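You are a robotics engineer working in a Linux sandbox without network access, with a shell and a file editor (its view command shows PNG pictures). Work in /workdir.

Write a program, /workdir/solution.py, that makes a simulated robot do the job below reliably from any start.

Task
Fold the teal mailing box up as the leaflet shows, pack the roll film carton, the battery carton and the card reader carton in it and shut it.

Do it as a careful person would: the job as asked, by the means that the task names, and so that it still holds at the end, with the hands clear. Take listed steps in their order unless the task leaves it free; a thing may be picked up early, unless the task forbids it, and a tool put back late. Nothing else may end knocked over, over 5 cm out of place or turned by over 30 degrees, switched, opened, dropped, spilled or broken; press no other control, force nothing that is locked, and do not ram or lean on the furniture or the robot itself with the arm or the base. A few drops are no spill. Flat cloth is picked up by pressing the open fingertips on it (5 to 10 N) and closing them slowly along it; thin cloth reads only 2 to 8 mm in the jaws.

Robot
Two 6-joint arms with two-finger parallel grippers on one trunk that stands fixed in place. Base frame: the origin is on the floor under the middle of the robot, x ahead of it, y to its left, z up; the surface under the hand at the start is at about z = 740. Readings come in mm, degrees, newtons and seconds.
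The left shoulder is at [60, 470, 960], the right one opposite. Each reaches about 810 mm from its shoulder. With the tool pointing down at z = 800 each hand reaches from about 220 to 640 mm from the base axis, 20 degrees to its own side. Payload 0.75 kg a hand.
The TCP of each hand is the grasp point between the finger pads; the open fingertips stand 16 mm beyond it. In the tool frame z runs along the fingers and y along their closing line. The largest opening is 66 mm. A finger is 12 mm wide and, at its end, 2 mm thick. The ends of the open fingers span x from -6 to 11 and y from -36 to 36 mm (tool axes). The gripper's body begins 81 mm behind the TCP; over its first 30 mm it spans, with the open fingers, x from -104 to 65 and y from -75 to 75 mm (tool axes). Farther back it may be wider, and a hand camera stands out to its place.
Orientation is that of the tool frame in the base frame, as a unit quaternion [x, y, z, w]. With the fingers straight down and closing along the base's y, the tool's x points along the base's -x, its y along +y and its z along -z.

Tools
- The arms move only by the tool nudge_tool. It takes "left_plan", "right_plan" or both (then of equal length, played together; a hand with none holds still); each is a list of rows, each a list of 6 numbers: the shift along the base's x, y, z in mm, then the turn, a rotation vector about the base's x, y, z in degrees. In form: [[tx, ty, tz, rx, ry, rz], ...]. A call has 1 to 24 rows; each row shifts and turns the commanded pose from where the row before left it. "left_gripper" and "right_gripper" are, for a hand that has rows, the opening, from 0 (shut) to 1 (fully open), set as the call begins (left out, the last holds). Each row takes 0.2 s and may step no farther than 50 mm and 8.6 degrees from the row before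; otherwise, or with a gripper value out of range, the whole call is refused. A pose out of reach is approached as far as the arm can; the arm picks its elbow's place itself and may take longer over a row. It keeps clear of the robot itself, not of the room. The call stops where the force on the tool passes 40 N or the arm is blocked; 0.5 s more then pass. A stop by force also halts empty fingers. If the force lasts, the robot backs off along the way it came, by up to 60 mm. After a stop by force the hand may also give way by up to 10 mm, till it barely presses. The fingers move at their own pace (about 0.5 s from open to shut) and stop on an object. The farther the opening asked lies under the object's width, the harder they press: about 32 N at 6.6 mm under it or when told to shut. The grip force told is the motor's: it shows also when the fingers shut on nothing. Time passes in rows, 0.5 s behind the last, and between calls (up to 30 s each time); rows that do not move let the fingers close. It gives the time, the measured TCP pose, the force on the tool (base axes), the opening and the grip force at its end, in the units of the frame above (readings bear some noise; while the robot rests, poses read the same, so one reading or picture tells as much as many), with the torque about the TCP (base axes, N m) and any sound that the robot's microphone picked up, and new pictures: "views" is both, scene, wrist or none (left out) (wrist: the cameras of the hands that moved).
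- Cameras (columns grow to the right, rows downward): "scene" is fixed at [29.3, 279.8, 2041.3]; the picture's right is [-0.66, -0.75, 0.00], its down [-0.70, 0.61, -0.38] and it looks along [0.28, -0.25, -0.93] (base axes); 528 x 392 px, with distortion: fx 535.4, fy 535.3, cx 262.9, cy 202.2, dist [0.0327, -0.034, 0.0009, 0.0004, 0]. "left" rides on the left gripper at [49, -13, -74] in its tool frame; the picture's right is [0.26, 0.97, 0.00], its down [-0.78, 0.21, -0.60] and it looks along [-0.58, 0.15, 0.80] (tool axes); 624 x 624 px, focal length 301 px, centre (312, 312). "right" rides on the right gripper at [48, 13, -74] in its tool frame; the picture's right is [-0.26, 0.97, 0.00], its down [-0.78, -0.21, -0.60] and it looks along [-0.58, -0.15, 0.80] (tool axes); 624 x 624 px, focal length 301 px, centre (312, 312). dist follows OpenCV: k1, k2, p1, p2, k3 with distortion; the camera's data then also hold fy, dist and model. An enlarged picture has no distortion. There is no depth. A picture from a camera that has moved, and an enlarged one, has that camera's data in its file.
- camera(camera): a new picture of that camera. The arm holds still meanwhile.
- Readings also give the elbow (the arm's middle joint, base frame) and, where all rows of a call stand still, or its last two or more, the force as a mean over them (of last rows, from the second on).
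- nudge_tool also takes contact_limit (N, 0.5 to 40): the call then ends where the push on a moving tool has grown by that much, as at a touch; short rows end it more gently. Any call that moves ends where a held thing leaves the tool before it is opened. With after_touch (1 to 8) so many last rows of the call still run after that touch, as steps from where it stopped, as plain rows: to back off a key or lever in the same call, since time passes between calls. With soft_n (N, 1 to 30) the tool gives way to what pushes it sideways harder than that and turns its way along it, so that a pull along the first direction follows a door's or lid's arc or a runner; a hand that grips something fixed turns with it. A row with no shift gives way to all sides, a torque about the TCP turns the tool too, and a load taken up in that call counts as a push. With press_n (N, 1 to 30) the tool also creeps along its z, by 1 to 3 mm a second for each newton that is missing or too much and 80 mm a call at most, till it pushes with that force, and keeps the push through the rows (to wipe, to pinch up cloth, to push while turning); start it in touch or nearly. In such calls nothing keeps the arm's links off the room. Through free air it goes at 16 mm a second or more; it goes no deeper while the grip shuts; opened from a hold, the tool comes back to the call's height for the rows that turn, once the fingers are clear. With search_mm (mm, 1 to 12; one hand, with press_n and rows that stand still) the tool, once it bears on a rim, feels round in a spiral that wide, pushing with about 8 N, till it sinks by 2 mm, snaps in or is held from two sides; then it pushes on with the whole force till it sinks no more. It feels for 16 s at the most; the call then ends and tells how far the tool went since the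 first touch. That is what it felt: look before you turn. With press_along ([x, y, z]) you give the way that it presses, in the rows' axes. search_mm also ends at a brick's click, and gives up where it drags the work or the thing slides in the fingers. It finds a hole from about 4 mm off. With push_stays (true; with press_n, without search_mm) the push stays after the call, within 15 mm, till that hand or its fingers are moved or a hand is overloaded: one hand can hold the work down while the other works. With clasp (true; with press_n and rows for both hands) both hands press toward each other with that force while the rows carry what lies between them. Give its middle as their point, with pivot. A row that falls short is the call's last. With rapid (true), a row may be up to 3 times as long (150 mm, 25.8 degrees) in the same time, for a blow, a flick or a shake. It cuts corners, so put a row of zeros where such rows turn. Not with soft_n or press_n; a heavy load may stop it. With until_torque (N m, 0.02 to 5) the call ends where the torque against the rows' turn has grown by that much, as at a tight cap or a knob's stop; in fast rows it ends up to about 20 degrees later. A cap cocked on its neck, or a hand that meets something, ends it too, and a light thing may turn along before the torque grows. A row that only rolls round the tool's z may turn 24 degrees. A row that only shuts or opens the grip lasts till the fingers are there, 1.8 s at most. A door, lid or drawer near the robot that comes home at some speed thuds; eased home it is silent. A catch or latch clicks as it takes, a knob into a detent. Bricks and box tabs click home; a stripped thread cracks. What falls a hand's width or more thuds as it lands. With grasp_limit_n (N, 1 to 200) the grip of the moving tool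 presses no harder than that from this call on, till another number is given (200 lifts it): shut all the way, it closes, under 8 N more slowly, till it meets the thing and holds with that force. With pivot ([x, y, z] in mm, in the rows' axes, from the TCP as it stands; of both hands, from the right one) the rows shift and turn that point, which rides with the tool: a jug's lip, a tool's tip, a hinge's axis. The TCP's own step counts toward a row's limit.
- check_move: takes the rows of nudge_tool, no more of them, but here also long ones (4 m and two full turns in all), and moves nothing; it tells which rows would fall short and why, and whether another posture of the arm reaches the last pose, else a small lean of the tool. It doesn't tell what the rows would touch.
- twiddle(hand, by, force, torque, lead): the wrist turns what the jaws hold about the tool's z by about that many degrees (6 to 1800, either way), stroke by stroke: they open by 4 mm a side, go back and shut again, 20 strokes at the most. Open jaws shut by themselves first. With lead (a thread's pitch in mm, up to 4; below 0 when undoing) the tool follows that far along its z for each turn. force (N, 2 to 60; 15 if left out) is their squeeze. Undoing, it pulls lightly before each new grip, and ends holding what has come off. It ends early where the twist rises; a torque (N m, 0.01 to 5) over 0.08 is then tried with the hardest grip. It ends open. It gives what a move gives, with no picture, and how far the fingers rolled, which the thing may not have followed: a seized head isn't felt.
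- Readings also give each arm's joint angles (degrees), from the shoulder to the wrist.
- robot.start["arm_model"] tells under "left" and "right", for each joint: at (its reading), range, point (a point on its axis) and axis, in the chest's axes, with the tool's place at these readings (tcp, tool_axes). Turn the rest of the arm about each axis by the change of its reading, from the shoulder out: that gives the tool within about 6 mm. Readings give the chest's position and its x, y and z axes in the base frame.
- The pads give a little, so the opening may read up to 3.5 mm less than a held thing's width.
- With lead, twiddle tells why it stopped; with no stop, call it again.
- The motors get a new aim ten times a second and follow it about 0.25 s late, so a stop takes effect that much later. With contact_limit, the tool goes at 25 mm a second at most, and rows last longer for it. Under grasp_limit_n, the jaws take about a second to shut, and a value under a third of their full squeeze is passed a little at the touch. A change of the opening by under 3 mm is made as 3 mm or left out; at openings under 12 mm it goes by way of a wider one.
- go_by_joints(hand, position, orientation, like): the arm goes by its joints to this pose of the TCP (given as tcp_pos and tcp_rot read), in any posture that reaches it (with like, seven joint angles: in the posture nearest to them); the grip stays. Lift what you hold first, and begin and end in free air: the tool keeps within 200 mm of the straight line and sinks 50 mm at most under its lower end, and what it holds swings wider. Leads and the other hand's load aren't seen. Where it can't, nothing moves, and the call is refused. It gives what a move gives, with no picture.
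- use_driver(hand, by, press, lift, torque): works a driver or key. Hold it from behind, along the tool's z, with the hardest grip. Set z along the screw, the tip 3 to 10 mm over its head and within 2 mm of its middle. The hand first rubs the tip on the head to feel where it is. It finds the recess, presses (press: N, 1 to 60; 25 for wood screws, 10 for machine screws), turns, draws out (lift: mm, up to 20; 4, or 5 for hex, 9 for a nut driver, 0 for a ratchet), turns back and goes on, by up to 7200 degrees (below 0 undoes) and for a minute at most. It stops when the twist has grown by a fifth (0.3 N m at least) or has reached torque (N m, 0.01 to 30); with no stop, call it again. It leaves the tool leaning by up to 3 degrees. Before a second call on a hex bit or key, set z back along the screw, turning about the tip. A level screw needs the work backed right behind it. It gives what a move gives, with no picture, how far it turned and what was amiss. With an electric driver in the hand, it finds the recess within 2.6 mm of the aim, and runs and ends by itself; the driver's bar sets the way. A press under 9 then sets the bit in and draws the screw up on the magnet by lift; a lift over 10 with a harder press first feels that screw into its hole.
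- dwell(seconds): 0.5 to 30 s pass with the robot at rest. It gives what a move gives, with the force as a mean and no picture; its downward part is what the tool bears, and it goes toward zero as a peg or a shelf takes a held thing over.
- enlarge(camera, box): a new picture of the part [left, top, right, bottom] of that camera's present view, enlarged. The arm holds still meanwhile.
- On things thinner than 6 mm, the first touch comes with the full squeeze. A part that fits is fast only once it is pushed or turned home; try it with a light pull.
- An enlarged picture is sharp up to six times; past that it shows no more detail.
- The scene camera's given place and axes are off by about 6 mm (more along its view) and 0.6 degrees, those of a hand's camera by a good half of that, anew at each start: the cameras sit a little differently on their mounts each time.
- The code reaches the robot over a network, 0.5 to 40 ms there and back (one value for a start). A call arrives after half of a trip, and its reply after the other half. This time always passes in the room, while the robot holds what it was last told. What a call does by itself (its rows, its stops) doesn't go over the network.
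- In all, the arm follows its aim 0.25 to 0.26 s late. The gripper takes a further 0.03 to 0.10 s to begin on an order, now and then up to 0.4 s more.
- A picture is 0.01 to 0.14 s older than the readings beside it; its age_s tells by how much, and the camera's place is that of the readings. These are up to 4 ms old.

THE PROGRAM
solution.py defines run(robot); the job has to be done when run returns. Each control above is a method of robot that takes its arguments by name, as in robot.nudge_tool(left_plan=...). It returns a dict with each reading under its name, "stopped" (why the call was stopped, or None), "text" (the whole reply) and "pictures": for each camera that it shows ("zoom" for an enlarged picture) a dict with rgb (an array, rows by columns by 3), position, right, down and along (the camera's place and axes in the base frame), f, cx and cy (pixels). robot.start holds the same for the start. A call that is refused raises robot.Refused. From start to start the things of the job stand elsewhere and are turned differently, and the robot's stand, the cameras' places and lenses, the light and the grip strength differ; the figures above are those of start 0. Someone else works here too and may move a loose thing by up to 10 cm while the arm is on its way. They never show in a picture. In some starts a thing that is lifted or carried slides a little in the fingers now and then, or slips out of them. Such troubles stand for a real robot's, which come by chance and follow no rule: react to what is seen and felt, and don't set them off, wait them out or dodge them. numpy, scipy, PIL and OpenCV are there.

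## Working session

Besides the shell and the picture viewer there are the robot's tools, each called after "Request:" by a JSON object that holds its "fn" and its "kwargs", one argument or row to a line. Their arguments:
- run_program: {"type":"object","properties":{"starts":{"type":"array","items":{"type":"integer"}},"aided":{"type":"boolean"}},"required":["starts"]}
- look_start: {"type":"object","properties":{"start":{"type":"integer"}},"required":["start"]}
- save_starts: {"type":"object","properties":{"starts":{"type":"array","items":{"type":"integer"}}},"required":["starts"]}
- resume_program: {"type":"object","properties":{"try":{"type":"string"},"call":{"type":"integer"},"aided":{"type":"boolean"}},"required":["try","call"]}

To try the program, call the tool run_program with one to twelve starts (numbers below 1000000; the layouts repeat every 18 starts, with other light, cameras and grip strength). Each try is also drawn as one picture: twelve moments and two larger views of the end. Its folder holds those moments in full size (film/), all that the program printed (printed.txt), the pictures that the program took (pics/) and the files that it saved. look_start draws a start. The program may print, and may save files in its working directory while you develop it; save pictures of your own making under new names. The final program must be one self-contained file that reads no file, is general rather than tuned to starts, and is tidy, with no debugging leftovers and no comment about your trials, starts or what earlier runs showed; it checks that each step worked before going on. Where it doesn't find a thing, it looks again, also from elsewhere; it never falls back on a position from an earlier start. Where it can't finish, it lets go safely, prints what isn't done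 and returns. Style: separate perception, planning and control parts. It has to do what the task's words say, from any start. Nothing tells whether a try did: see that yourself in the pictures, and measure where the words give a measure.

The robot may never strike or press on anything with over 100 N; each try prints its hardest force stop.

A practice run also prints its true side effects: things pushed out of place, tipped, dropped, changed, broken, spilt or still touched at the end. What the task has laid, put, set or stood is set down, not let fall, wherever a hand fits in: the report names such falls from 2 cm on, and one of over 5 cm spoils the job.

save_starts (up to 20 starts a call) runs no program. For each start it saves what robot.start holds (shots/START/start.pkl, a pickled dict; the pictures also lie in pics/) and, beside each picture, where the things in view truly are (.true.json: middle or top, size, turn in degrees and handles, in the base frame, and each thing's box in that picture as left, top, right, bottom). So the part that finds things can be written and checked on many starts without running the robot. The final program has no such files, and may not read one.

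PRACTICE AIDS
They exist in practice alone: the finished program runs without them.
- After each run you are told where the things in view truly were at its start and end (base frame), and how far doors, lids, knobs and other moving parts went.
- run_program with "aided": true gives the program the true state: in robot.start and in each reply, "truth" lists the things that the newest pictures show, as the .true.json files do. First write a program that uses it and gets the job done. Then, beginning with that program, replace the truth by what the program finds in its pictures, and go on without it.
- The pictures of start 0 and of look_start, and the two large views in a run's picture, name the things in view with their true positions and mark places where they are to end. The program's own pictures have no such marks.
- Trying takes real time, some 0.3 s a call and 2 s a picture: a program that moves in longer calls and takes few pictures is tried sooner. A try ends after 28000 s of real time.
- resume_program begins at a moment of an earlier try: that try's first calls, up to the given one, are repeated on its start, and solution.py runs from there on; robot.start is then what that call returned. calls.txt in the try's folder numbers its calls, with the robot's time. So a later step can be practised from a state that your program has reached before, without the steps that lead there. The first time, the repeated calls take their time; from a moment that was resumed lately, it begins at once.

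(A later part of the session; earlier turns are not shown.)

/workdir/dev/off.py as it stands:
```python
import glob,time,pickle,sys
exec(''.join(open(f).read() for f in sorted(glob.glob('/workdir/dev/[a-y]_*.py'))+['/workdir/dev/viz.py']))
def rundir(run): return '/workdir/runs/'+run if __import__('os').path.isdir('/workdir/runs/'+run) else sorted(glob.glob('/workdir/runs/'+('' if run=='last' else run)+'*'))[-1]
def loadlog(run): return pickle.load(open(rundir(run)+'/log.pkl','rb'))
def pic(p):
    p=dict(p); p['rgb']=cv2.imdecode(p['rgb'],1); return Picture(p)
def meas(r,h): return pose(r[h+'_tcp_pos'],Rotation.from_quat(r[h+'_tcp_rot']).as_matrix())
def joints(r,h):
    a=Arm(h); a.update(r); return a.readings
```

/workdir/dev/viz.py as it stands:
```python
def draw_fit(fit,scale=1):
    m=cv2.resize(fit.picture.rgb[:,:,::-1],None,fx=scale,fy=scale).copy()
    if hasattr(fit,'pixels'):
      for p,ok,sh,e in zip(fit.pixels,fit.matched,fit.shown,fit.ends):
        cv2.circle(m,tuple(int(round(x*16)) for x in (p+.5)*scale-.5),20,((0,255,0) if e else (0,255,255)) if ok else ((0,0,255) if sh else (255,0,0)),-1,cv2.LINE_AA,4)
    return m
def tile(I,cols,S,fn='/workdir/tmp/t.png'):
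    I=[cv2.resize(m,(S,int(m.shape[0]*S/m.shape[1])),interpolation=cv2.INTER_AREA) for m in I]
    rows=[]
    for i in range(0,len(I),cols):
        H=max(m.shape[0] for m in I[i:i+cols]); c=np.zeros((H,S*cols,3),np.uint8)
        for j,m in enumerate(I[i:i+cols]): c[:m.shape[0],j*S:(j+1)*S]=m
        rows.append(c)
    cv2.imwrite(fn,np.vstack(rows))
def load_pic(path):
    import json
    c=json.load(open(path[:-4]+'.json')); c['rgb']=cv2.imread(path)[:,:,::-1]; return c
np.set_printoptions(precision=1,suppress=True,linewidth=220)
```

```bash
cd /workdir; sed -n 331,640p dev/h_plan.py
```

```text
    def behind(self, angle, depth=9.0, beyond=0.0):
        """Reaching this far down behind the panel's edge."""
        slant = min(angle + 17, 90)
        return self.at(angle, self.length + beyond - depth * sind(slant), -CARD / 2 - depth * cosd(slant))

    def runs(self):
        """`scoop` lifts the edge by friction. If it slides off, it leaves a gap that the finger gets into the
        next time; `back` leads there."""
        inward = -self.frame[:3, 1]
        beside, against = self.at(0, self.length + 5, -2.5), self.at(0, self.length, -2.5)
        top = 22 + 750 / self.length
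        return dict(scoop=[Mark(self.at(0, self.length + 7, 12)), Mark(beside, speed=50)] + [Mark(beside, -12 * EZ)] * 2
                    + [Mark(against, -14 * EZ + force * inward) for force in (8, 18, 18)]
                    + [Mark(against, -3 * EZ + 13 * inward)]
                    + [self.bearing_on(top * s, 12 - 2 * s) for s in (0.1, 0.25, 0.42, 0.6, 0.8, 1)],
                    back=[Mark(self.at(top, self.length + 18), speed=100)])


def scoop_choices(frame, length, places, opening=56):
    for (rank, along), lean, side in product(enumerate(places), (0, 12, -12, 25, -25), (1, -1)):
        yield Scoop(frame, length, along, lean, side, opening), 1.5 * rank + (abs(lean) < 5)


def scoops(angles, name, length, places, deepest, opening=56):
    """Strokes that fold a panel up from the table, press its crease and let it come back."""
    for scoop, cost in scoop_choices(crease_frame(angles, name), length, places, opening):
        grip = length - 10
        yield Stroke(scoop.opening, cost, **scoop.runs(),
                     fold=[scoop.bearing_on(a, 7) for a in (48, 60)]
                     + [Mark(scoop.at(a, grip)) for a in np.arange(72, deepest + 1, 11)],
                     ease=[Mark(scoop.at(a, grip)) for a in np.arange(deepest - 18, 35, -18)])


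def levers(angles, name, length, places, deepest, press=28):
    """Strokes that fold a panel with one finger holding down the panel it hangs on. The jaws pinch between that
    fingertip and the free edge and rock over, which lifts the edge; then the outer finger takes it all the way."""
    frame = crease_frame(angles, name)
    for scoop, cost in scoop_choices(frame, length, places, 64):
        side = np.sign(scoop.axes[:, 1] @ frame[:3, 1])

        def rocked(rock, span, height=0.0, force=0.0, back=61 - length, **more):
            axes = turn(frame[:3, 0] * (rock + 11)) @ scoop.axes
            pivot = apply(frame, (scoop.along, -back, CARD / 2 + height))
            return Mark(placed(pivot, axes, lowest_tip(axes, span, -side)), -force * EZ, **more)

        def lifted(angle):
            return rocked(angle, length + 2, 0, press, back=3, speed=30)

        yield Stroke(64, cost,
                     press=[rocked(-2, 64, 15), rocked(-2, 64, speed=40), rocked(-2, 64, 0, press)],
                     pinch=[rocked(-2, 61, 0, press, opening=0)] * 3 + [rocked(-1, 54, 0, press, back=9, opening=0)] * 2,
                     lift=[lifted(a) for a in (3, 10, 18, 27, 36, 44)],
                     back=[rocked(36, 64, 4, back=8, opening=64)] * 2 + [Mark(scoop.at(25, length + 14), opening=64)],
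                     fold=[Mark(scoop.behind(15, beyond=9), speed=80), Mark(scoop.behind(16), speed=60)]
                     + [Mark(scoop.behind(a), 5 * normal_at(frame, a) - 3 * radial_at(frame, a), 80)
                        for a in np.linspace(24, deepest, deepest // 13)]
                     + [Mark(scoop.behind(deepest), -18 * EZ)] * 2 * (deepest > 160),
                     ease=[Mark(scoop.behind(a)) for a in np.arange(deepest - 18, 0.59 * deepest - 35, -18)])


def on_inner_wall(front, top, inner, radius, along=0.0):
    """A point on the outer face of the inner wall with the three creases at these angles, the way into
    that face, and the way along it toward its end."""
    m = panel_poses(dict(front=front, top=top, inner=inner))["inner"]
    return apply(m, (along, PANELS["inner"][1][1] - radius, 0)), m[:3, 2], -m[:3, 1]


def inner_scoops(angles):
    """Strokes that buckle the inner wall up by its end and begin the crease between it and the front wall."""
    for scoop, cost in scoop_choices(crease_frame(angles, "front"), 111.7, (0, -15, 15)):
        def at(front, top, inner):
            point, into, outward = on_inner_wall(front, top, inner, 52.1, -scoop.along)
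            return Mark(placed(point, scoop.axes, scoop.tip), 4 * into - 8 * outward, 80)

        yield Stroke(scoop.opening, cost, **scoop.runs(), fold=[at(5, 38, 17), at(0, 60, 17), at(0, 80, 17), at(0, 105, 17)],
                     ease=[Mark(placed((-scoop.along, y, z), scoop.axes, scoop.tip)) for y, z in ((-135, 58), (-178, 62))])


def inner_creasings(angles):
    """Strokes that crease the inner wall alone. The flank of the shut fingers bears on its raised end and swings
    it up while pushing hard toward the front wall, which keeps the strip between the two flat."""
    hinge = vec(0, PANELS["top"][1][1], CARD / 2)
    resting = on_inner_wall(angles["front"], angles["top"], angles["inner"], 52.1)[0]
    for lean, flip, last_tilt in product((0, 12, -12, 24, -24), (1, -1), (15, 8, 0)):
        def at(end, force=NO_PUSH, tilt=0.0):
            axes = turn(EX * -tilt) @ turn(EY * lean) @ facing(-EZ, flip * EX)
            return Mark(touching(axes, end, EY, 14), force, 50)

        def bearing_on(top, inner, force):
            end, into, _ = on_inner_wall(0, top, inner, 52.1)
            return at(end, force * unit(hinge - end) + min(6, top / 3) * into, last_tilt * inner / 90)

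        start = np.maximum(resting, (0, -np.inf, 19))
        yield Stroke(0, abs(lean) / 24 + (15 - last_tilt) / 4,
                     press=[at(start - 12 * EY), at(start), at(start, 8 * unit(hinge - start)), bearing_on(12, 8, 16)],
                     fold=[bearing_on(15, inner, force) for inner, force in
                           ((12, 25), (22, 25), (35, 22), (48, 18), (60, 15), (72, 13), (84, 12))],
                     ease=[at(on_inner_wall(0, 15, 84, 52.1)[0], tilt=last_tilt), at(on_inner_wall(0, 5, 30, 62)[0] + 12 * EZ)])


def rolls(angles, along):
    """Strokes in which one finger stands the front wall up and tips the inner wall over the ears (`tip`), and later
    rolls it down while the other finger comes down outside the front wall, till the two pinch the walls together."""
    edge = on_inner_wall(angles["front"], angles["top"], angles["inner"], 55)[0]
    side = np.sign(along)
    for lean, tilt in product((0, 12, -12, 24, -24), (15, 24)):
        def at(y, z, push=(0, 0), opening=64):
            axes = turn(EX * (4 + (tilt - 4) * opening / 64)) @ turn(EY * lean * opening / 64) @ np.diag([-side, side, -1.0])
            return Mark(placed((along, y, z), axes, lowest_tip(axes, max(opening, 9), side)), (0, *push), 70, opening)

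        first = np.degrees(np.arctan2(edge[2] - 10, -71.5 - edge[1]))
        arc = [at(-71.5 - radius * cosd(a), 1.5 + radius * sind(a), (4 * sind(a), 4 * cosd(a)))
               for a, radius in zip(np.linspace(first + 10, 119, 7), (88, 84, 82, 81, 80, 79, 78))]
        yield Stroke(64, abs(lean) / 12 + (tilt > 20), shared=["tip"],
                     tip=[at(edge[1] - 12, max(edge[2] - 10, 64 * sind(tilt) + 8)), *arc, at(-32, 65, (0, -5))],
                     roll=[at(-25, 57, (1, -6)), at(-24, 44, (0, -7)), at(-29, 31, (-2, -6), 54), at(-36, 22, (-2, -4), 42),
                           at(-47, 20, opening=29)],
                     pinch=[at(-63, 20, opening=0)] * 3,
                     ease=[at(-48, 20, opening=40), at(-42, 45, opening=50), at(-40, 80, opening=50)])


def strip_presses(force=10):
    """Strokes that press on the strip on top of the double front wall, the fingers' ends across it."""
    for along, lean, yaw, flip in product((-66, 66, -55, 55), (10, 20, 30, 40), (0, 25, -25), (1, -1)):
        axes = turn(EZ * yaw) @ turn(EY * lean * np.sign(along)) @ facing(-EZ, flip * EY)
        over, on = (placed((along, -68, z), axes) for z in (74, 60))
        yield Stroke(0, lean / 20 + abs(yaw) / 25 + (abs(along) > 60),
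                     press=[Mark(over), Mark(on, speed=40), Mark(on, -force * EZ)])


def touching(axes, point, normal, depth):
    """The tool pose in which the shut fingers, `depth` mm behind their end, push on a point along a normal."""
    section = finger_section(0, depth)
    middle = section.mean(0)
    return placed(point - normal * ((section - middle) @ axes.T @ normal).max(), axes, middle)


def natural_axes(arm, box, point, leans, rolls=(90, -90, 0, 180), swings=(0, 25)):
    """Tool axes, in the box's frame, that suit an arm at a point of the box, each with its lean."""
    for swing, lean, roll in product(swings, leans, rolls):
        if lean or not swing:
            yield box[:3, :3].T @ leaning(bearing(arm, apply(box, point)) + swing * arm.kin.sign, lean, roll), lean


def ear_pushes(arm, box, angles, name):
    """Strokes that swing an ear round its crease, far enough to stay, and let it come back. They push low and
    far out on the ear, since a push elsewhere tips the side wall instead. A back ear is pressed flat on the side
    wall: it has to stay square, or the back wall would jam under it."""
    frame = crease_frame(angles, name)
    upward = np.sign(PANELS[name][3][0, 0] * PANELS[name][2][0])
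    first, deepest, squeeze = (angles[name], 145, 0) if name[3] == "F" else (angles[name], 174, 11)
    for axes, lean in natural_axes(arm, box, on_arc(frame, 0, 0, 110 * upward), (10, 20, 30, 40), range(0, 360, 45),
                                   (-50, -25, 0, 25, 50, 75)):
        def at(angle, lift=-CARD / 2, force=0.0):
            normal = unit(normal_at(frame, angle) * (1, 1, 0))
            point = on_arc(frame, angle, np.interp(angle, (30, 90), (55, 44)), 109 * upward)
            return Mark(touching(axes, point + lift * normal, normal, 6), force * normal, 80)

        def at_upper_edge(angle):
            upper = apply(inverse(frame @ pose(rotation=turn(EX * angle))) @ at(angle).tool, finger_section(0, 34))
            return upper[:, 1].min(), upper[:, 2].max()

        lever, overhang = at_upper_edge(first)
        if (lever > 38 or first > 45) and overhang < 30:
            yield Stroke(0, max(52 - lever, 0) / 2 * (first < 45) + max(overhang - 15, 0) / 2
                         + max(at_upper_edge(deepest)[1], 0) * squeeze / 20, moves=[name],
                         fold=[at(first, -max(overhang, 0) - 13)] + [at(a) for a in np.linspace(first, deepest, 11)]
                         + [at(deepest, force=squeeze)] * 2 * (squeeze > 0),
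                         ease=[at(a) for a in np.arange(deepest - 25, 0.59 * deepest - 50, -22)])


def side_pushes(arm, box, angles, name, deepest=102, places=(0,)):
    """Strokes that push a side wall upright by its upper edge and let it come back."""
    frame = crease_frame(angles, name)
    inward = -frame[:3, 1]
    for rank, place in enumerate(places):
        for axes, lean in natural_axes(arm, box, on_arc(frame, 90, 53), (0, 10, 20, 30, 40), range(0, 360, 45), (0, 25, 50)):
            def at(angle, lift=-CARD / 2):
                return Mark(touching(axes, on_arc(frame, angle, 53) + lift * inward + place * EY, inward, 22), speed=80)

            overhang = max(0.0, -axes[:, 2] @ inward)
            yield Stroke(0, 2 * rank + lean / 10 + 30 * overhang,
                         fold=[at(angles[name], -14), at(angles[name]), at(80), at(deepest)], ease=[at(60)])


def ear_presses(angles, name):
    """Strokes that pinch an ear and press it down on the base, which stands its side wall upright."""
    side = PANELS[name][0]
    x, y = np.sign(PANELS[name][3][0])

    def spot(angle):
        return apply(panel_poses({**angles, side: angle})[name], (x * 120, y * 116, CARD / 2))

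    across = unit(panel_poses({**angles, side: 85})[name][:3, 2] * (1, 1, 0))
    across *= np.sign(across[1])
    for lean, tilt, flip in product((0, 14, -14, 28, -28), (0, 10), (1, -1)):
        along = np.cross(across, EZ)
        axes = turn(along * -tilt) @ turn(across * lean) @ np.stack([-flip * along, flip * across, -EZ], 1)
        start = spot(angles[side])
        yield Stroke(26, abs(lean) / 14 + tilt / 5,
                     grip=[Mark(placed(start + 28 * EZ, axes)), Mark(placed(start, axes), speed=80)]
                     + [Mark(placed(start, axes), opening=0)] * 3,
                     press=[Mark(placed(spot(a), axes), -force * EZ, 60) for a, force in ((82, 6), (93, 11), (93, 11))],
                     ease=[Mark(placed(spot(86), axes), speed=60), Mark(placed(spot(86), axes), opening=26)])


COVER = ("back", "lid", "flap", "wingL", "wingR")
LID_CREASE, FLAP_CREASE = PANELS["lid"][1][1], PANELS["flap"][1][1]


def lid_lifts(angles):
    """Strokes that take the flap by its faces and raise the back wall and the lid with it."""
    for lean, flip, highest in product((0, 15, -15, 30, -30), (1, -1), (80, 70)):
        def at(back, flap, radius=22, **more):
            m = panel_poses(dict(back=back, flap=flap))["flap"]
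            axes = m[:3, :3] @ turn(EZ * lean) @ facing(-EY, flip * EX)
            return Mark(placed(apply(m, (0, FLAP_CREASE + radius, CARD / 2)), axes), speed=120, **more)

        back, flap = angles["back"] + 0.7 * angles["lid"], angles["flap"] + 0.3 * angles["lid"]
        rests = 0.59 * (highest - 16)
        yield Stroke(36, abs(lean) / 15 + (80 - highest) / 3, moves=COVER,
                     grip=[at(back, flap, 65), at(back, flap)] + [at(back, flap, opening=0)] * 3,
                     lift=[at(a, np.interp(a, (0, 45, 80), (flap, 55, 42))) for a in np.linspace(back, highest, 8)[1:]]
                     + [at(a, 50) for a in np.linspace(highest, rests, 4)[1:]],
                     ease=[at(rests, 50, opening=36)] * 2 + [at(rests, 50, 65, opening=36)])


SHUT_FINGERS = np.concatenate([finger_section(0, back) for back in range(0, 50, 2)])


def against(m, axes, y, end):
    """The tool pose in which the shut fingers touch the outer face of a panel (pose m) that ends at `end`,
    their tip at `y`."""
    tool = placed(apply(m, (0, y, 0)), axes)
    points = apply(inverse(m) @ tool, SHUT_FINGERS)
    return pose(-points[points[:, 1] <= end, 2].max() * m[:3, 2]) @ tool


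HANDED_OVER = dict(back=90, lid=44)


def lid_pushes(angles):
    """Strokes that push the lid over from behind till the wings are between the side walls, and later back the
    box up by its back wall."""
    for lean, swing, roll in product((30, 38), (0, 20, -20), (0, 90, 180, -90)):
        axes = leaning(swing - 90, lean, roll)

        def at(back, lid, radius, force=0.0, clear=0.0):
            m = panel_poses(dict(back=back, lid=lid))["lid"]
            return Mark(pose(clear * EY) @ against(m, axes, LID_CREASE + radius, FLAP_CREASE + 1), force * m[:3, 2], 120)

        back, lid, last = angles["back"], angles["lid"], HANDED_OVER["lid"]
        behind = against(panel_poses(dict(back=88))["back"], axes, LID_CREASE - 10, LID_CREASE + 1)
        yield Stroke(0, abs(swing) / 20 + (roll != 0), moves=COVER,
                     lift=[at(back, lid, 108, clear=45), at(back, lid, 108)]
                     + [at(a, lid, 108, 2) for a in np.linspace(back, 91, 6)[1:]],
                     fold=[at(91, a, 105, 3) for a in np.linspace(lid, last, 6)[1:]],
                     prop=[at(91, last, 105, clear=30), Mark(pose((0, 25, 20)) @ behind), Mark(pose(15 * EY) @ behind),
                           Mark(behind, speed=60)],
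                     brace=[Mark(behind, -3 * EY)],
                     ease=[Mark(pose(15 * EY) @ behind), Mark(pose((0, 25, 20)) @ behind)])


def flap_pushes(angles, force=20, span=50):
    """Strokes that first hold the box by its front wall and then take the lid over. With the jaws astride the
    flap's crease, one finger steers the flap in behind the front wall and the other brings the lid down."""
    over_box = Room(np.eye(4), {**angles, **HANDED_OVER})
    for lean, sideways, side in product((38, 46), (0, 12, -12), (1, -1)):
        def tilted(by):
            return turn(EX * by) @ turn(EY * sideways) @ np.diag([-side, side, -1.0])

        def on_flap(lid, flap, least=3, radius=30, clear=0.0):
            m = panel_poses(dict(back=89, lid=lid, flap=flap))["flap"]
            axes = tilted(max(np.degrees(np.arcsin(radius * sind(flap) / span)) + lid - 91, least))
            push = np.interp(flap, (angles["flap"], 105), (0, 6)) * m[:3, 2] - 2 * EZ * (least < 4)
            return Mark(placed(apply(m, (0, FLAP_CREASE + radius, -clear)), axes, lowest_tip(axes, span, -side)), push, 60, span)

        def on_lid(lid, tilt, force):
            m, axes = panel_poses(dict(back=89, lid=lid))["lid"], tilted(tilt)
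            return Mark(placed(apply(m, (0, FLAP_CREASE - 44, 0)), axes, lowest_tip(axes, 64, side)), -force * EZ, 60, 64)

        over, on = (placed((0, -68, z), tilted(lean), lowest_tip(tilted(lean))) for z in (72, 57.5))
        flap = angles["flap"]
        if over_box.to_card(hand_points(on, 0), set(PANELS) - set(COVER)) > 7:
            yield Stroke(0, abs(sideways) / 12, moves=COVER, shared=["press", "take"],
                         press=[Mark(over), Mark(on, speed=40), Mark(on, force * vec(0, 0.3, -1))],
                         take=[Mark(on), Mark(pose((0, -35, 20)) @ on), Mark(pose((0, -35, 115)) @ on),
                               on_flap(44, flap, lean, clear=16), on_flap(44, flap, lean), on_flap(53, flap + 14, lean)],
                         fold=[on_flap(54, flap + 16), on_flap(57, 80), on_flap(60, 92), on_flap(63, 102), on_flap(66, 107)],
                         tuck=[on_flap(71, 106), on_flap(76, 102)],
                         shut=[on_lid(77, 6, 6), on_lid(80, 0, 8), on_lid(86, 0, 10), on_lid(91, 3, 12), on_lid(91, 3, 22)],
                         ease=[on_lid(91, 3, 0), on_lid(85, 0, 0), on_lid(75, 0, 0)])


def lid_presses(angles):
    """Strokes that press the lid down near its flap."""
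    for lean, swing, roll in product((10, 20, 30), (0, 25, -25), (0, 90, 180, -90)):
        axes = leaning(swing + 90, lean, roll)

        def at(lid, force=0.0):
            m = panel_poses(dict(back=88, lid=lid))["lid"]
            return Mark(against(m, axes, FLAP_CREASE - 16, FLAP_CREASE), -force * EZ, 50)

        first = min(angles["lid"] + angles["back"] - 88, 88)
        yield Stroke(0, abs(swing) / 25 + lean / 20, moves=COVER,
                     press=[at(first - 10), at(first), at((first + 92) / 2, 6), at(92, 9), at(92, 20)],
                     ease=[at(92), at(86), at(78)])
```

```bash
cd /workdir; cat dev/j_work.py
```

```text
class Work(Job):
    def room(self):
        return Room(self.box, self.angles)

    def other(self, hand):
        return HANDS[1 - HANDS.index(hand)]

    def reach(self, hand, stroke, *runs):
        """Brings a hand through free air to where a stroke begins."""
        self.travel(hand, stroke.marks(self.box, *runs)[0].tool, stroke.opening)

    def travel(self, hand, tool, opening):
        arm = self.arms[hand]
        if arm.adrift:
            self.rig.jump(hand, arm.aim)
        self.rig.play({hand: route(arm, tool, opening, self.room(), self.arms[self.other(hand)])}, {hand: opening})

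    def perform(self, hand, stroke, *runs, **options):
        for opening, marks in groupby(stroke.marks(self.box, *runs), lambda mark: mark.opening):
            self.rig.play({hand: self.arms[hand].line(marks)}, None if opening is None else {hand: opening}, **options)

    def rise(self, *hands, by=70):
        paths = {}
        for hand in hands:
            arm = self.arms[hand]
            here = arm.aimed_tool.copy()
            here[:2, 3] = arm.tool[:2, 3]
            paths[hand] = arm.line([Mark(here), Mark(pose(by * EZ) @ here)])
        self.rig.play(paths)

    def park(self, hand):
        arm = self.arms[hand]
        self.travel(hand, arm.kin.forward(parked(arm)), 0)

    def withdraw(self):
        """Takes both hands away to their own sides."""
        paths = {}
        for hand, arm in self.arms.items():
            if arm.adrift:
                self.rig.jump(hand, arm.aim)
            if np.abs(arm.aim - parked(arm)).max() > 3:
                paths[hand] = route(arm, arm.kin.forward(parked(arm)), 0, self.room(), None)
        if paths:
            self.rig.play(paths)

    def drag(self, goal):
        """Slides the card over the table under the fingertips of both hands."""
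        for _ in range(3):
            shift = inverse(self.box) @ goal
            if np.linalg.norm(shift[:2, 3]) < 6 and abs(yaw_of(shift)) < 3:
                return
            steps = int((np.linalg.norm(shift[:2, 3]) + 2.5 * abs(yaw_of(shift))) / 15) + 1
            stages = [blend(self.box, goal, s) for s in np.linspace(0, 1, steps + 1)]
            choices = {hand: rated(arm, drags(arm, stages, self.angles), np.eye(4), self.room())
                       for hand, arm in self.arms.items()}
            worth, *strokes = best_pair(*choices.values())
            if worth == -np.inf:
                raise Trouble("the hands can't slide the card")
            strokes = dict(zip(HANDS, strokes))
            for hand, stroke in strokes.items():
                stroke = stroke.seen_from(inverse(self.box))
                self.reach(hand, stroke)
                self.perform(hand, stroke, "press")
            paths = {hand: self.arms[hand].line(stroke.marks(np.eye(4), "slide")) for hand, stroke in strokes.items()}
            self.rig.play(paths, rest=1)
            for _ in range(3):
                lags = {hand: (arm.aimed_tool - arm.tool)[:3, 3] * (1, 1, 0) for hand, arm in self.arms.items()}
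                log('lags',lags)
                if max(map(np.linalg.norm, lags.values())) < 3:
                    break
                self.rig.play({hand: [(arm.aim, arm.push + 0.7 * lags[hand])] for hand, arm in self.arms.items()}, rest=1)
            self.box = goal
            self.rise(*HANDS)
            self.look(slack=(10, 4), reaches=(40, 20, 10, 5, 4))

    def tow(self, goal):
        """Slides the box over the table by its front wall."""
        stages = [blend(self.box, goal, s) for s in np.linspace(0, 1, 6)]
        hand, stroke = self.team(lambda arm: (stroke.seen_from(inverse(self.box)) for stroke in tows(arm, stages)))
        self.reach(hand, stroke)
        self.perform(hand, stroke, "grip", grasp_limit_n=14)
        tip(self,hand,tag='grip')
        self.perform(hand, stroke, "slide", rest=1)
        tip(self,hand,tag='slid')
        self.perform(hand, stroke, "ease", grasp_limit_n=200)
        self.box = goal
        self.withdraw()
        self.look(slack=(10, 4), reaches=(40, 20, 10, 5, 4))

    def team(self, work, *helps):
        """The working hand, its stroke, and the other hand's stroke for each of its jobs. Each argument gives
        the strokes that an arm has to choose from."""
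        best, room = (-np.inf,), self.room()
        for hand, arm in self.arms.items():
            helper = self.arms[self.other(hand)]
            choices = rated(arm, work(arm), self.box, room)
            if choices:
                worth, *strokes = best_team(choices, *(rated(helper, job(helper), self.box, room) for job in helps))
                best = max(best, (worth, hand, *strokes), key=lambda choice: choice[0])
        if best[0] == -np.inf:
            raise Trouble("no way for the hands to share the work")
        log('team', best[1], round(best[0], 1))
        return best[1:]

    def beside(self, hand, strokes, busy=Stroke(0), *runs):
        """The best of these strokes for one hand while the other stays where it is or goes on with its stroke."""
        other = self.arms[self.other(hand)]
        tools = [other.tool] + [mark.tool for mark in busy.marks(self.box, *runs)]
        staying = ENOUGH, Stroke(0), swept(tools, round(other.opening))
        stroke = best_pair([staying], rated(self.arms[hand], strokes, self.box, self.room()))[2]
        if stroke is None:
            raise Trouble(f"no room for the {hand} hand")
        return stroke

    def lean_on(self, hand, force, rest=2, **options):
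        """The hand stays where it is aimed and pushes with this force, given in the box's frame."""
        arm = self.arms[hand]
        self.rig.play({hand: arm.line([Mark(arm.aimed_tool, self.box[:3, :3] @ force)])}, rest=rest, **options)

    def holding(self, spots, force=26):
        return lambda arm: holds(arm, self.box, spots, force)

    def hold(self, hand, stroke):
        self.reach(hand, stroke)
        self.perform(hand, stroke)
        tip(self, hand, tag='hold')

    def get_under(self, hand, stroke):
        arm = self.arms[hand]
        self.reach(hand, stroke)
        free = arm.opening
        for attempt in range(4):
            self.perform(hand, stroke, "scoop", rest=1)
            tip(self, hand, tag='scoop')
            if attempt and arm.opening > free + 0.6:
                return
            self.perform(hand, stroke, "back")
        raise Trouble("the finger doesn't get under the card")

    def fold_side(self, name):
        spots = [(0, -45), (0, 45), (40 if name == "sideL" else -40, -45)]
        hand, stroke, holding = self.team(lambda arm: scoops(self.angles, name, 53.3, (0, -25, 25, -45, 45), 150), self.holding(spots))
        self.hold(self.other(hand), holding)
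        self.get_under(hand, stroke)
        self.perform(hand, stroke, "fold", rest=1)
        tip(self, hand, tag='fold')
        self.perform(hand, stroke, "ease")
        self.angles[name] = 68
        self.rise(*HANDS)
        self.look(**{name: 15})

    def push_over(self, name, pushes, spots, rests_at):
        hand, stroke, holding = self.team(lambda arm: pushes(arm, self.box, self.angles, name), self.holding(spots, 20))
        self.hold(self.other(hand), holding)
        self.reach(hand, stroke)
        tip(self, hand, tag='start')
        self.perform(hand, stroke, "fold", rest=1)
        tip(self, hand, tag='fold')
        self.perform(hand, stroke, "ease")
        self.angles[name] = rests_at
        self.rise(*HANDS)
        log(tstr())

    def fold_ear(self, name):
        end = -1 if name[3] == "F" else 1
        spots = [(0, -end * 45), (0, -end * 100), (0, end * 100), (0, end * 150)]
        if self.angles["front"] > 45:
            spots = [(x, y) for y in (0, -20) for x in (0, -35, 35)]
        self.push_over(name, ear_pushes, spots, 72 if end < 0 else 90)

    def stand_side(self, name):
        self.push_over(name, side_pushes, [(0, 100), (0, -100), (0, 160), (0, -150)], 68)

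    def lift_inner(self):
        hand, stroke, holding = self.team(lambda arm: inner_scoops(self.angles), self.holding([(0, 20), (0, 40), (-30, 45), (30, 45)]))
        self.hold(self.other(hand), holding)
        self.reach(hand, stroke)
        self.perform(hand, stroke, "scoop")
        tip(self, hand, tag='scoop')
        stepwise(self, hand, stroke, "fold")
        self.perform(hand, stroke, "ease")
        self.angles.update(top=45, inner=5)
        self.rise(*HANDS)
        log(tstr())

    def roll_front(self):
        spots = [(0, 30), (-15, 40), (0, 50)]
        hand, stroke, holding, *presses = self.team(
            lambda arm: rolls(self.angles, 32 * np.sign(self.box[0, 0])), self.holding(spots),
            *(lambda arm, name=name: ear_presses(self.angles, name) for name in ("earBL", "earBR")))
        helper = self.other(hand)
        self.hold(helper, holding)
        self.reach(hand, stroke)
        self.perform(hand, stroke, "tip"); tip(self,hand,tag='tipped')
        self.angles.update(front=88, top=25, inner=65, earFL=110, earFR=110)
        self.rise(helper, by=30)
        for press, side in zip(presses, "LR"):
            self.reach(helper, press)
            self.perform(helper, press, "grip", "press")
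            tip(self, helper, tag='press')
            self.perform(helper, press, "ease")
            self.angles.update({"side" + side: 88, "earF" + side: 90})
            self.rise(helper, by=30)
        self.hold(helper, self.beside(helper, self.holding(spots + [(0, 100)])(self.arms[helper]), stroke, "roll", "pinch"))
        stepwise(self, hand, stroke, "roll")
        self.perform(hand, stroke, "pinch"); tip(self,hand,tag='pinched')
        self.angles.update(front=90, top=50, inner=115)
        self.rise(helper, by=30)
        self.hand,self.stroke=hand,stroke; checkpoint(self,'pinched')
        self.seat(hand, stroke)

    def seat(self, hand, stroke):
        helper = self.other(hand)
        press = self.beside(helper, strip_presses())
        self.lean_on(hand, -4 * EZ, rest=4, openings={hand: 0}, grasp_limit_n=14); tip(self,hand,tag='limited')
        self.hold(helper, press)
        for force in (17, 24, 31):
            self.lean_on(helper, -force * EZ); tip(self,helper,tag='press'); log(self.arms[hand].opening)
        for force, squeeze in ((8, 10), (16, 10), (25, 10), (15, 7)):
            self.lean_on(hand, -force * EZ, rest=3, openings={hand: 0}, grasp_limit_n=squeeze); tip(self,hand,tag='seat')
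        self.lean_on(hand, NO_PUSH, openings={hand: 20}, grasp_limit_n=200)
        self.rise(helper, by=30)
        self.perform(hand, stroke, "ease")
        self.angles.update(top=90, inner=90)
        self.rise(*HANDS)

    def lever(self, name, length, places, deepest):
        hand, stroke, holding = self.team(lambda arm: levers(self.angles, name, length, places, deepest),
                                          self.holding([(0, 40), (0, 20), (0, 0)]))
        self.hold(self.other(hand), holding)
        self.reach(hand, stroke)
        self.perform(hand, stroke, "press")
        self.perform(hand, stroke, "pinch", grasp_limit_n=15); tip(self,hand,tag='pinch')
        self.perform(hand, stroke, "lift"); tip(self,hand,tag='lift')
        self.perform(hand, stroke, "back", grasp_limit_n=200)
        self.perform(hand, stroke, "fold", rest=1); tip(self,hand,tag='fold')
        self.perform(hand, stroke, "ease"); tip(self,hand,tag='ease')
        self.angles[name] = 0.59 * (deepest - 16)
        self.rise(*HANDS, by=30)
        self.withdraw()

    def fold_wing(self, name):
        self.lever(name, 45, np.sign(PANELS[name][2][1]) * vec(207, 195), 172)

    def fold_flap(self):
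        self.lever("flap", 44.5, (0, -30, 30), 108)

    def raise_lid(self):
        hand, stroke, holding = self.team(lambda arm: lid_lifts(self.angles), self.holding([(0, 20), (0, 0)], 15))
        self.hold(self.other(hand), holding)
        self.reach(hand, stroke)
        self.perform(hand, stroke, "grip"); tip(self,hand,tag='grip')
        stepwise(self, hand, stroke, "lift")
        self.perform(hand, stroke, "ease"); tip(self,hand,tag='ease')
        self.angles.update(back=35)
        self.rise(*HANDS, by=30)
        self.withdraw()

    def close_lid(self):
        hand, stroke, flap = self.team(lambda arm: lid_pushes(self.angles), lambda arm: flap_pushes(self.angles))
        helper = self.other(hand)
        self.reach(helper, flap)
        self.perform(helper, flap, "press"); tip(self,helper,tag='hold')
        self.reach(hand, stroke)
        self.perform(hand, stroke, "lift", "fold"); tip(self,hand,tag='fold')
        stepwise(self, helper, flap, "take")
        self.perform(hand, stroke, "prop"); tip(self,hand,tag='prop')
        self.perform(hand, stroke, "brace"); tip(self,hand,tag='brace')
        stepwise(self, helper, flap, "fold")
        stepwise(self, helper, flap, "tuck")
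        self.rig.call('camera',camera=helper)
        self.angles.update(back=87, lid=76, flap=100)
        checkpoint(self,'in')
        stepwise(self, helper, flap, "shut")
        self.angles.update(back=90, lid=90, flap=90)
        stepwise(self, helper, flap, "ease")
        self.perform(hand, stroke, "ease"); tip(self,hand,tag='ease')
        self.rise(*HANDS, by=40)

    def press_lid(self):
        hand, stroke = self.team(lambda arm: lid_presses(self.angles))
        self.reach(hand, stroke)
        stepwise(self, hand, stroke, "press")
        stepwise(self, hand, stroke, "ease")
        self.angles.update(back=90, lid=90, flap=90)
        self.rise(hand, by=30)
```

```bash
cd /workdir; ls runs | tail -20; ls runs/046_start5 runs/046_start5/pics runs/046_start5/fits | head -60; cat tmp/c3.py; cat tmp/pl.py; ls shots | head -30
```

```text
036_start5
037_start5
038_start5
039_start5
040_start5
041_start5
042_start5
043_start5
044_start5
045_start5
046_start5
047_start5
048_start5
049_start5
050_start1
050_start10
050_start12
050_start15
050_start4
050_start7
runs/046_start5:
calls.txt
ck_ears2.pkl
ck_raised.pkl
film
film.png
fits
log.pkl
log.txt
pics
printed.txt
solution.py

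runs/046_start5/fits:
320_scene.jpg
320_scene.pkl
339_scene.jpg
339_scene.pkl

runs/046_start5/pics:
370_zoom.json
370_zoom.png
386_zoom.json
386_zoom.png
406_zoom.json
406_zoom.png
exec(open('dev/off.py').read())
import json
def rep(c,t,off=(0,0)):
    d=c.place[:2,3]-t['centre'][:2]-vec(*off); return f"({d[0]:.0f},{d[1]:.0f},{wrap(yaw_of(c.place)-t['yaw'],180):.0f}) z{c.place[2,3]:.0f} c{c.clearness:.2f}"
for s in (1,4,7,10,12,15):
    C=loadlog(f'050_start{s}'); n,st,_=pickle.load(open(rundir(f'050_start{s}')+'/ck_survey.pkl','rb'))
    T={t['name']:t for c in C for t in c[2].get('truth',[])}; off=st['box'][:2,3]-T['teal mailing box']['centre'][:2]
    p=pic(C[n-1][2]['pictures']['zoom']); t0=time.time()
    print(s,'scene',[rep(find_carton(p,st['scene'],k,vec(220,-460),vec(680,100),[st['box'][2,3]+8]),T[k+' carton'],off) for k in CARTONS],round(time.time()-t0,2))
    W=[c for c in C[n:] if c[2].get('pictures')]; M=ArmModel('right',st['arms']['right']['errors']); o=[]
    for k,c in zip(CARTONS,W):
        p=pic(c[2]['pictures']['right']); cam=M.camera(joints(c[2],'right')); m=vec(*T[k+' carton']['centre'][:2]); z=st['box'][2,3]
        o.append(rep(find_carton(p,cam,k,m-60,m+60,[z+8,z+3,z]),T[k+' carton'],off))
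    print('   wrist',o,'table',round(st['box'][2,3],1))
for s in range(18):
    st=pickle.load(open(f'shots/{s}/start.pkl','rb')); p=Picture(st['pictures']['scene'])
    T={t['name']:t for t in json.load(open(glob.glob(f'shots/{s}/pics/*scene.true.json')[0]))['things']}
    print(s,[rep(find_carton(p,p.told_pose,k,vec(220,-460),vec(680,100),[748]),T[k+' carton']) if k+' carton' in T else 'hid c%.2f'%find_carton(p,p.told_pose,k,vec(220,-460),vec(680,100),[748]).clearness for k in CARTONS])
exec(open('/workdir/dev/off.py').read())
A={h:Arm(h) for h in HANDS}
def desc(h,s,box):
    t=s.tools(box); z=box[:3,:3].T@t[0][:3,2]; return f"{h} tip {apply(inverse(box)@t[0],(3,0,16)).round()} z {z.round(2)} x {(box[:3,:3].T@t[0][:3,0]).round(1)} q {posture(A[h],t[0]).round()} slack {slack(A[h],t):.0f} cost {s.cost:.1f}"
def team(box,an,work,*helps,hands=HANDS):
    room=Room(box,an)
    for h in hands:
        t0=time.time(); o=HANDS[1-HANDS.index(h)]
        W=rated(A[h],work(A[h]),box,room)
        if not W: print(box[:2,3],round(yaw_of(box)),h,'none'); continue
        H=[rated(A[o],j(A[o]),box,room) for j in helps]
        if not helps:
            m,s,_=max(W,key=lambda c:c[0]-c[1].cost); w,S=m-s.cost,[s]
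        else: w,*S=best_team(W,*H)
        print(box[:2,3],round(yaw_of(box)),h,len(W),[len(x) for x in H],'worth %.1f'%w,'%.1fs'%(time.time()-t0))
        if S:
            print('   ',desc(h,S[0],box),'clear %.0f'%room.clearance(S[0].tools(box),S[0].opening))
            for s in S[1:]: print('   ',desc(o,s,box),'gap %.0f'%gap(swept(S[0].tools(box),S[0].opening),swept(s.tools(box),s.opening)))
def ck(path):
    n,st,scene=pickle.load(open('/workdir/runs/'+path,'rb'))
    for h,a in st['arms'].items():
        a=dict(a); A[h].model=ArmModel(h,a.pop('errors')); A[h].__dict__.update(a)
    return st
0
1
10
11
12
13
14
15
16
17
2
3
4
5
6
7
8
9
```

```bash
cd /workdir; python3 - <<'E'
import json,glob
for s in range(18):
    f=glob.glob(f'shots/{s}/pics/*scene*.true.json')
    if not f: print(s,'none'); continue
    T=json.load(open(f[0]))
    T=T if isinstance(T,list) else T.get('things',T)
    print(s,[(t['name'][:7],t.get('centre') or t.get('top'),t.get('yaw')) for t in T if any(k in t['name'] for k in('carton','leaflet','board')) or t['name']=='teal mailing box'])
E
```

```text
0 [('teal ma', [409.0, 68.0, 741.0], -37.0), ('roll fi', [421.0, -374.0, 762.0], 12.0), ('battery', [411.0, -289.0, 759.0], 3.0), ('card re', [394.0, -206.0, 758.0], 11.0), ('mail or', [408.0, -290.0, 744.0], 8.0)]
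1 [('teal ma', [360.0, 111.0, 741.0], -12.0), ('roll fi', [604.0, -172.0, 762.0], 100.0), ('battery', [519.0, -177.0, 759.0], 91.0), ('card re', [435.0, -190.0, 758.0], 99.0)]
2 [('teal ma', [366.0, 97.0, 741.0], -34.0), ('roll fi', [409.0, -200.0, 762.0], -96.0), ('battery', [492.0, -218.0, 759.0], -105.0), ('card re', [577.0, -229.0, 758.0], -97.0), ('mail or', [493.0, -216.0, 744.0], -100.0)]
3 [('teal ma', [429.0, -24.0, 741.0], 10.0), ('roll fi', [544.0, -299.0, 762.0], 88.0), ('battery', [459.0, -287.0, 759.0], 79.0), ('card re', [374.0, -284.0, 758.0], 87.0), ('mail or', [459.0, -291.0, 744.0], 84.0)]
4 [('teal ma', [487.0, 131.0, 741.0], 26.0), ('roll fi', [401.0, -154.0, 762.0], -78.0), ('battery', [485.0, -145.0, 759.0], -87.0), ('card re', [569.0, -129.0, 758.0], -79.0)]
5 [('teal ma', [352.0, 77.0, 741.0], -2.0), ('roll fi', [536.0, -252.0, 762.0], 82.0), ('battery', [453.0, -230.0, 759.0], 73.0), ('card re', [369.0, -217.0, 758.0], 81.0), ('mail or', [633.0, 101.0, 873.0], -103.0)]
6 [('teal ma', [329.0, 103.0, 741.0], -32.0), ('roll fi', [537.0, -226.0, 762.0], 85.0), ('battery', [453.0, -209.0, 759.0], 76.0), ('card re', [368.0, -201.0, 758.0], 84.0), ('mail or', [453.0, -212.0, 744.0], 81.0)]
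7 [('teal ma', [304.0, 108.0, 741.0], -18.0), ('roll fi', [335.0, -228.0, 762.0], -100.0), ('battery', [417.0, -251.0, 759.0], -109.0), ('card re', [500.0, -267.0, 758.0], -101.0), ('mail or', [417.0, -248.0, 744.0], -104.0)]
8 [('teal ma', [382.0, 172.0, 741.0], -18.0), ('roll fi', [508.0, -153.0, 762.0], 81.0), ('battery', [425.0, -132.0, 759.0], 72.0), ('card re', [341.0, -118.0, 758.0], 80.0), ('mail or', [425.0, -135.0, 744.0], 77.0)]
9 [('teal ma', [394.0, 89.0, 741.0], -24.0), ('roll fi', [463.0, -272.0, 762.0], 89.0), ('battery', [378.0, -262.0, 759.0], 80.0), ('card re', [293.0, -260.0, 758.0], 88.0), ('mail or', [378.0, -265.0, 744.0], 85.0)]
10 [('teal ma', [398.0, 139.0, 741.0], 28.0), ('roll fi', [391.0, -219.0, 762.0], -65.0), ('battery', [471.0, -191.0, 759.0], -74.0), ('card re', [549.0, -156.0, 758.0], -66.0), ('mail or', [470.0, -188.0, 744.0], -69.0)]
11 [('teal ma', [389.0, 128.0, 741.0], 2.0), ('roll fi', [577.0, -126.0, 762.0], 112.0), ('battery', [495.0, -150.0, 759.0], 103.0), ('card re', [416.0, -181.0, 758.0], 111.0), ('mail or', [496.0, -153.0, 744.0], 108.0)]
12 [('teal ma', [437.0, 149.0, 741.0], -8.0), ('roll fi', [417.0, -311.0, 762.0], 4.0), ('battery', [420.0, -226.0, 759.0], -5.0), ('card re', [415.0, -141.0, 758.0], 3.0), ('mail or', [417.0, -226.0, 744.0], 0.0)]
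13 [('teal ma', [341.0, 126.0, 741.0], -11.0), ('roll fi', [502.0, -159.0, 762.0], 93.0), ('battery', [417.0, -155.0, 759.0], 84.0), ('card re', [332.0, -159.0, 758.0], 92.0), ('mail or', [417.0, -158.0, 744.0], 89.0)]
14 [('teal ma', [398.0, 127.0, 741.0], 25.0), ('roll fi', [542.0, -146.0, 762.0], 103.0), ('battery', [457.0, -157.0, 759.0], 94.0), ('card re', [374.0, -175.0, 758.0], 102.0), ('mail or', [458.0, -160.0, 744.0], 99.0)]
15 [('teal ma', [346.0, 163.0, 741.0], -180.0), ('roll fi', [329.0, -221.0, 762.0], -79.0), ('battery', [414.0, -214.0, 759.0], -88.0), ('card re', [498.0, -199.0, 758.0], -80.0), ('mail or', [413.0, -211.0, 744.0], -83.0)]
16 [('teal ma', [400.0, 106.0, 741.0], -1.0), ('roll fi', [549.0, -167.0, 762.0], 92.0), ('battery', [464.0, -161.0, 759.0], 83.0), ('card re', [379.0, -163.0, 758.0], 91.0), ('mail or', [464.0, -164.0, 744.0], 88.0)]
17 [('teal ma', [329.0, 125.0, 741.0], 13.0), ('roll fi', [312.0, -198.0, 762.0], -84.0), ('battery', [397.0, -199.0, 759.0], -93.0), ('card re', [482.0, -191.0, 758.0], -85.0), ('mail or', [397.0, -196.0, 744.0], -88.0)]
```

```bash
cd /workdir; python3 - <<'E'
exec(open('dev/off.py').read())
I=[cv2.imread('runs/046_start5/fits/339_scene.jpg'),cv2.imread('runs/046_start5/pics/406_zoom.png'),cv2.imread('runs/046_start5/film.png')]
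print([i.shape for i in I])
F=sorted(glob.glob('runs/046_start5/film/*')); print(F)
tile([I[0],cv2.imread(F[-1])],2,700)
E
cat runs/046_start5/log.txt | tail -20
```

```text
[(393, 528, 3), (393, 528, 3), (1000, 1280, 3)]
['runs/046_start5/film/00_582s.png', 'runs/046_start5/film/01_615s.png', 'runs/046_start5/film/02_615s.png', 'runs/046_start5/film/03_650s.png', 'runs/046_start5/film/04_650s.png', 'runs/046_start5/film/05_685s.png', 'runs/046_start5/film/06_685s.png', 'runs/046_start5/film/07_721s.png', 'runs/046_start5/film/08_721s.png', 'runs/046_start5/film/09_765s.png', 'runs/046_start5/film/10_765s.png', 'runs/046_start5/film/11_792s.png']
TRUE [335.0, 39.0, 741.0]-6.0/0 earBL=92 wingL=90 sideL=89 earBR=93 sideR=89 top=81
#320 fit scene share 0.79 n 268 box [339.   43.2 739.5] -5.6 front=89 top=90 inner=90 flap=53 sideL=88 wingL=90 earFL=90 earBL=90 sideR=89 wingR=92 earFR=90 earBR=90 TRUE [335.0, 39.0, 741.0]-6.0/0 wingL=90 flap=53 wingR=92
CHECKPOINT ears2 320
team left 11.7
#322 hold right tip [-1.4  4.   5.6] err [-1.2 -0.7  0.8] F [ 1.  -0.3 15.5] o 0.0 TRUE [335.0, 39.0, 741.0]-6.0/0 earBL=92 wingL=90 sideL=89 earBR=93 sideR=89 top=81
#325 grip left tip [  3.2 270.3  20.8] err [ 3.2 -0.6  0.7] F [-6.   2.3  4.2] o 2.0 TRUE [335.0, 39.0, 741.0]-6.0/0 earBL=92 sideL=89 flap=55 earBR=93 sideR=89 top=81
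#326 lift0 left tip [  3.  262.8  59.8] err [ 3.  -0.3  0.6] F [-0.4  2.2 -6.4] o 2.0 TRUE [335.0, 39.0, 741.0]-6.0/0 back=7 earBL=92 sideL=89 lid=6 flap=53 earBR=93 sideR=89 top=81
#327 lift1 left tip [  3.6 246.6  97.3] err [ 3.6 -1.1  1.4] F [ 0.6  0.4 -7.8] o 2.0 TRUE [335.0, 39.0, 741.0]-6.0/0 back=15 earBL=92 sideL=89 lid=12 flap=51 earBR=93 sideR=89 top=81
#328 lift2 left tip [  3.5 224.3 130.1] err [ 3.5 -1.2  1.2] F [-6.7  2.6 -2. ] o 2.0 TRUE [335.0, 39.0, 741.0]-6.0/0 back=26 earBL=92 sideL=89 lid=13 flap=50 earBR=93 sideR=89 top=81
#329 lift3 left tip [  3.8 195.4 158.6] err [ 3.8 -1.9  1.8] F [-6.8  4.5 -2.9] o 2.0 TRUE [335.0, 39.0, 741.0]-6.0/0 back=38 earBL=92 sideL=89 lid=12 flap=51 earBR=93 sideR=89 top=81
#330 lift4 left tip [  4.1 165.  179.9] err [ 4.1 -0.6  0.8] F [-6.3  6.9 -5. ] o 2.0 TRUE [335.0, 39.0, 741.0]-6.0/0 back=50 earBL=92 sideL=89 lid=10 flap=47 earBR=93 sideR=89 top=81
#331 lift5 left tip [  4.2 129.3 195.8] err [ 4.2 -0.9  0.8] F [-7.   9.6 -5.1] o 2.0 TRUE [335.0, 39.0, 741.0]-6.0/0 back=62 earBL=92 sideL=89 lid=10 flap=43 earBR=93 sideR=89 top=81
#332 lift6 left tip [  4.   90.9 204.3] err [ 4.  -1.3  0.7] F [-8.2 13.2 -4.6] o 2.0 TRUE [335.0, 39.0, 741.0]-6.0/0 back=74 earBL=92 sideL=89 lid=10 flap=39 earBR=93 sideR=89 top=81
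#333 lift7 left tip [  3.7 136.7 192.3] err [ 3.7 -1.2  1. ] F [  8.7 -10.3  -0.7] o 2.0 TRUE [335.0, 39.0, 741.0]-6.0/0 back=61 earBL=92 sideL=89 lid=7 flap=48 earBR=93 sideR=89 top=81
#334 lift8 left tip [  3.4 180.4 171.3] err [ 3.4 -1.7  1.7] F [ 7.6 -7.6  0.4] o 2.0 TRUE [335.0, 39.0, 741.0]-6.0/0 back=49 earBL=92 sideL=89 lid=5 flap=49 earBR=93 sideR=89 top=81
#335 lift9 left tip [  3.5 217.8 140.5] err [ 3.5 -1.8  2.9] F [ 6.6 -5.2 -0.6] o 2.0 TRUE [335.0, 39.0, 741.0]-6.0/0 back=37 earBL=92 sideL=89 lid=2 flap=49 earBR=93 sideR=89 top=81
#336 ease left tip [  3.7 220.4 182. ] err [ 3.7 -1.   1.5] F [ 0.9 -0.7 -5.9] o 36.0 TRUE [335.0, 39.0, 741.0]-6.0/0 back=26 earBL=92 sideL=89 flap=49 earBR=93 sideR=89 top=81
#339 fit scene share 0.83 n 283 box [339.   43.8 739.5] -5.5 front=89 top=90 inner=90 back=26 flap=50 sideL=89 wingL=90 earFL=90 earBL=90 sideR=89 wingR=92 earFR=90 earBR=90 TRUE [335.0, 39.0, 741.0]-6.0/0 wingL=90 flap=49 wingR=92
CHECKPOINT raised 339
real s 148
```

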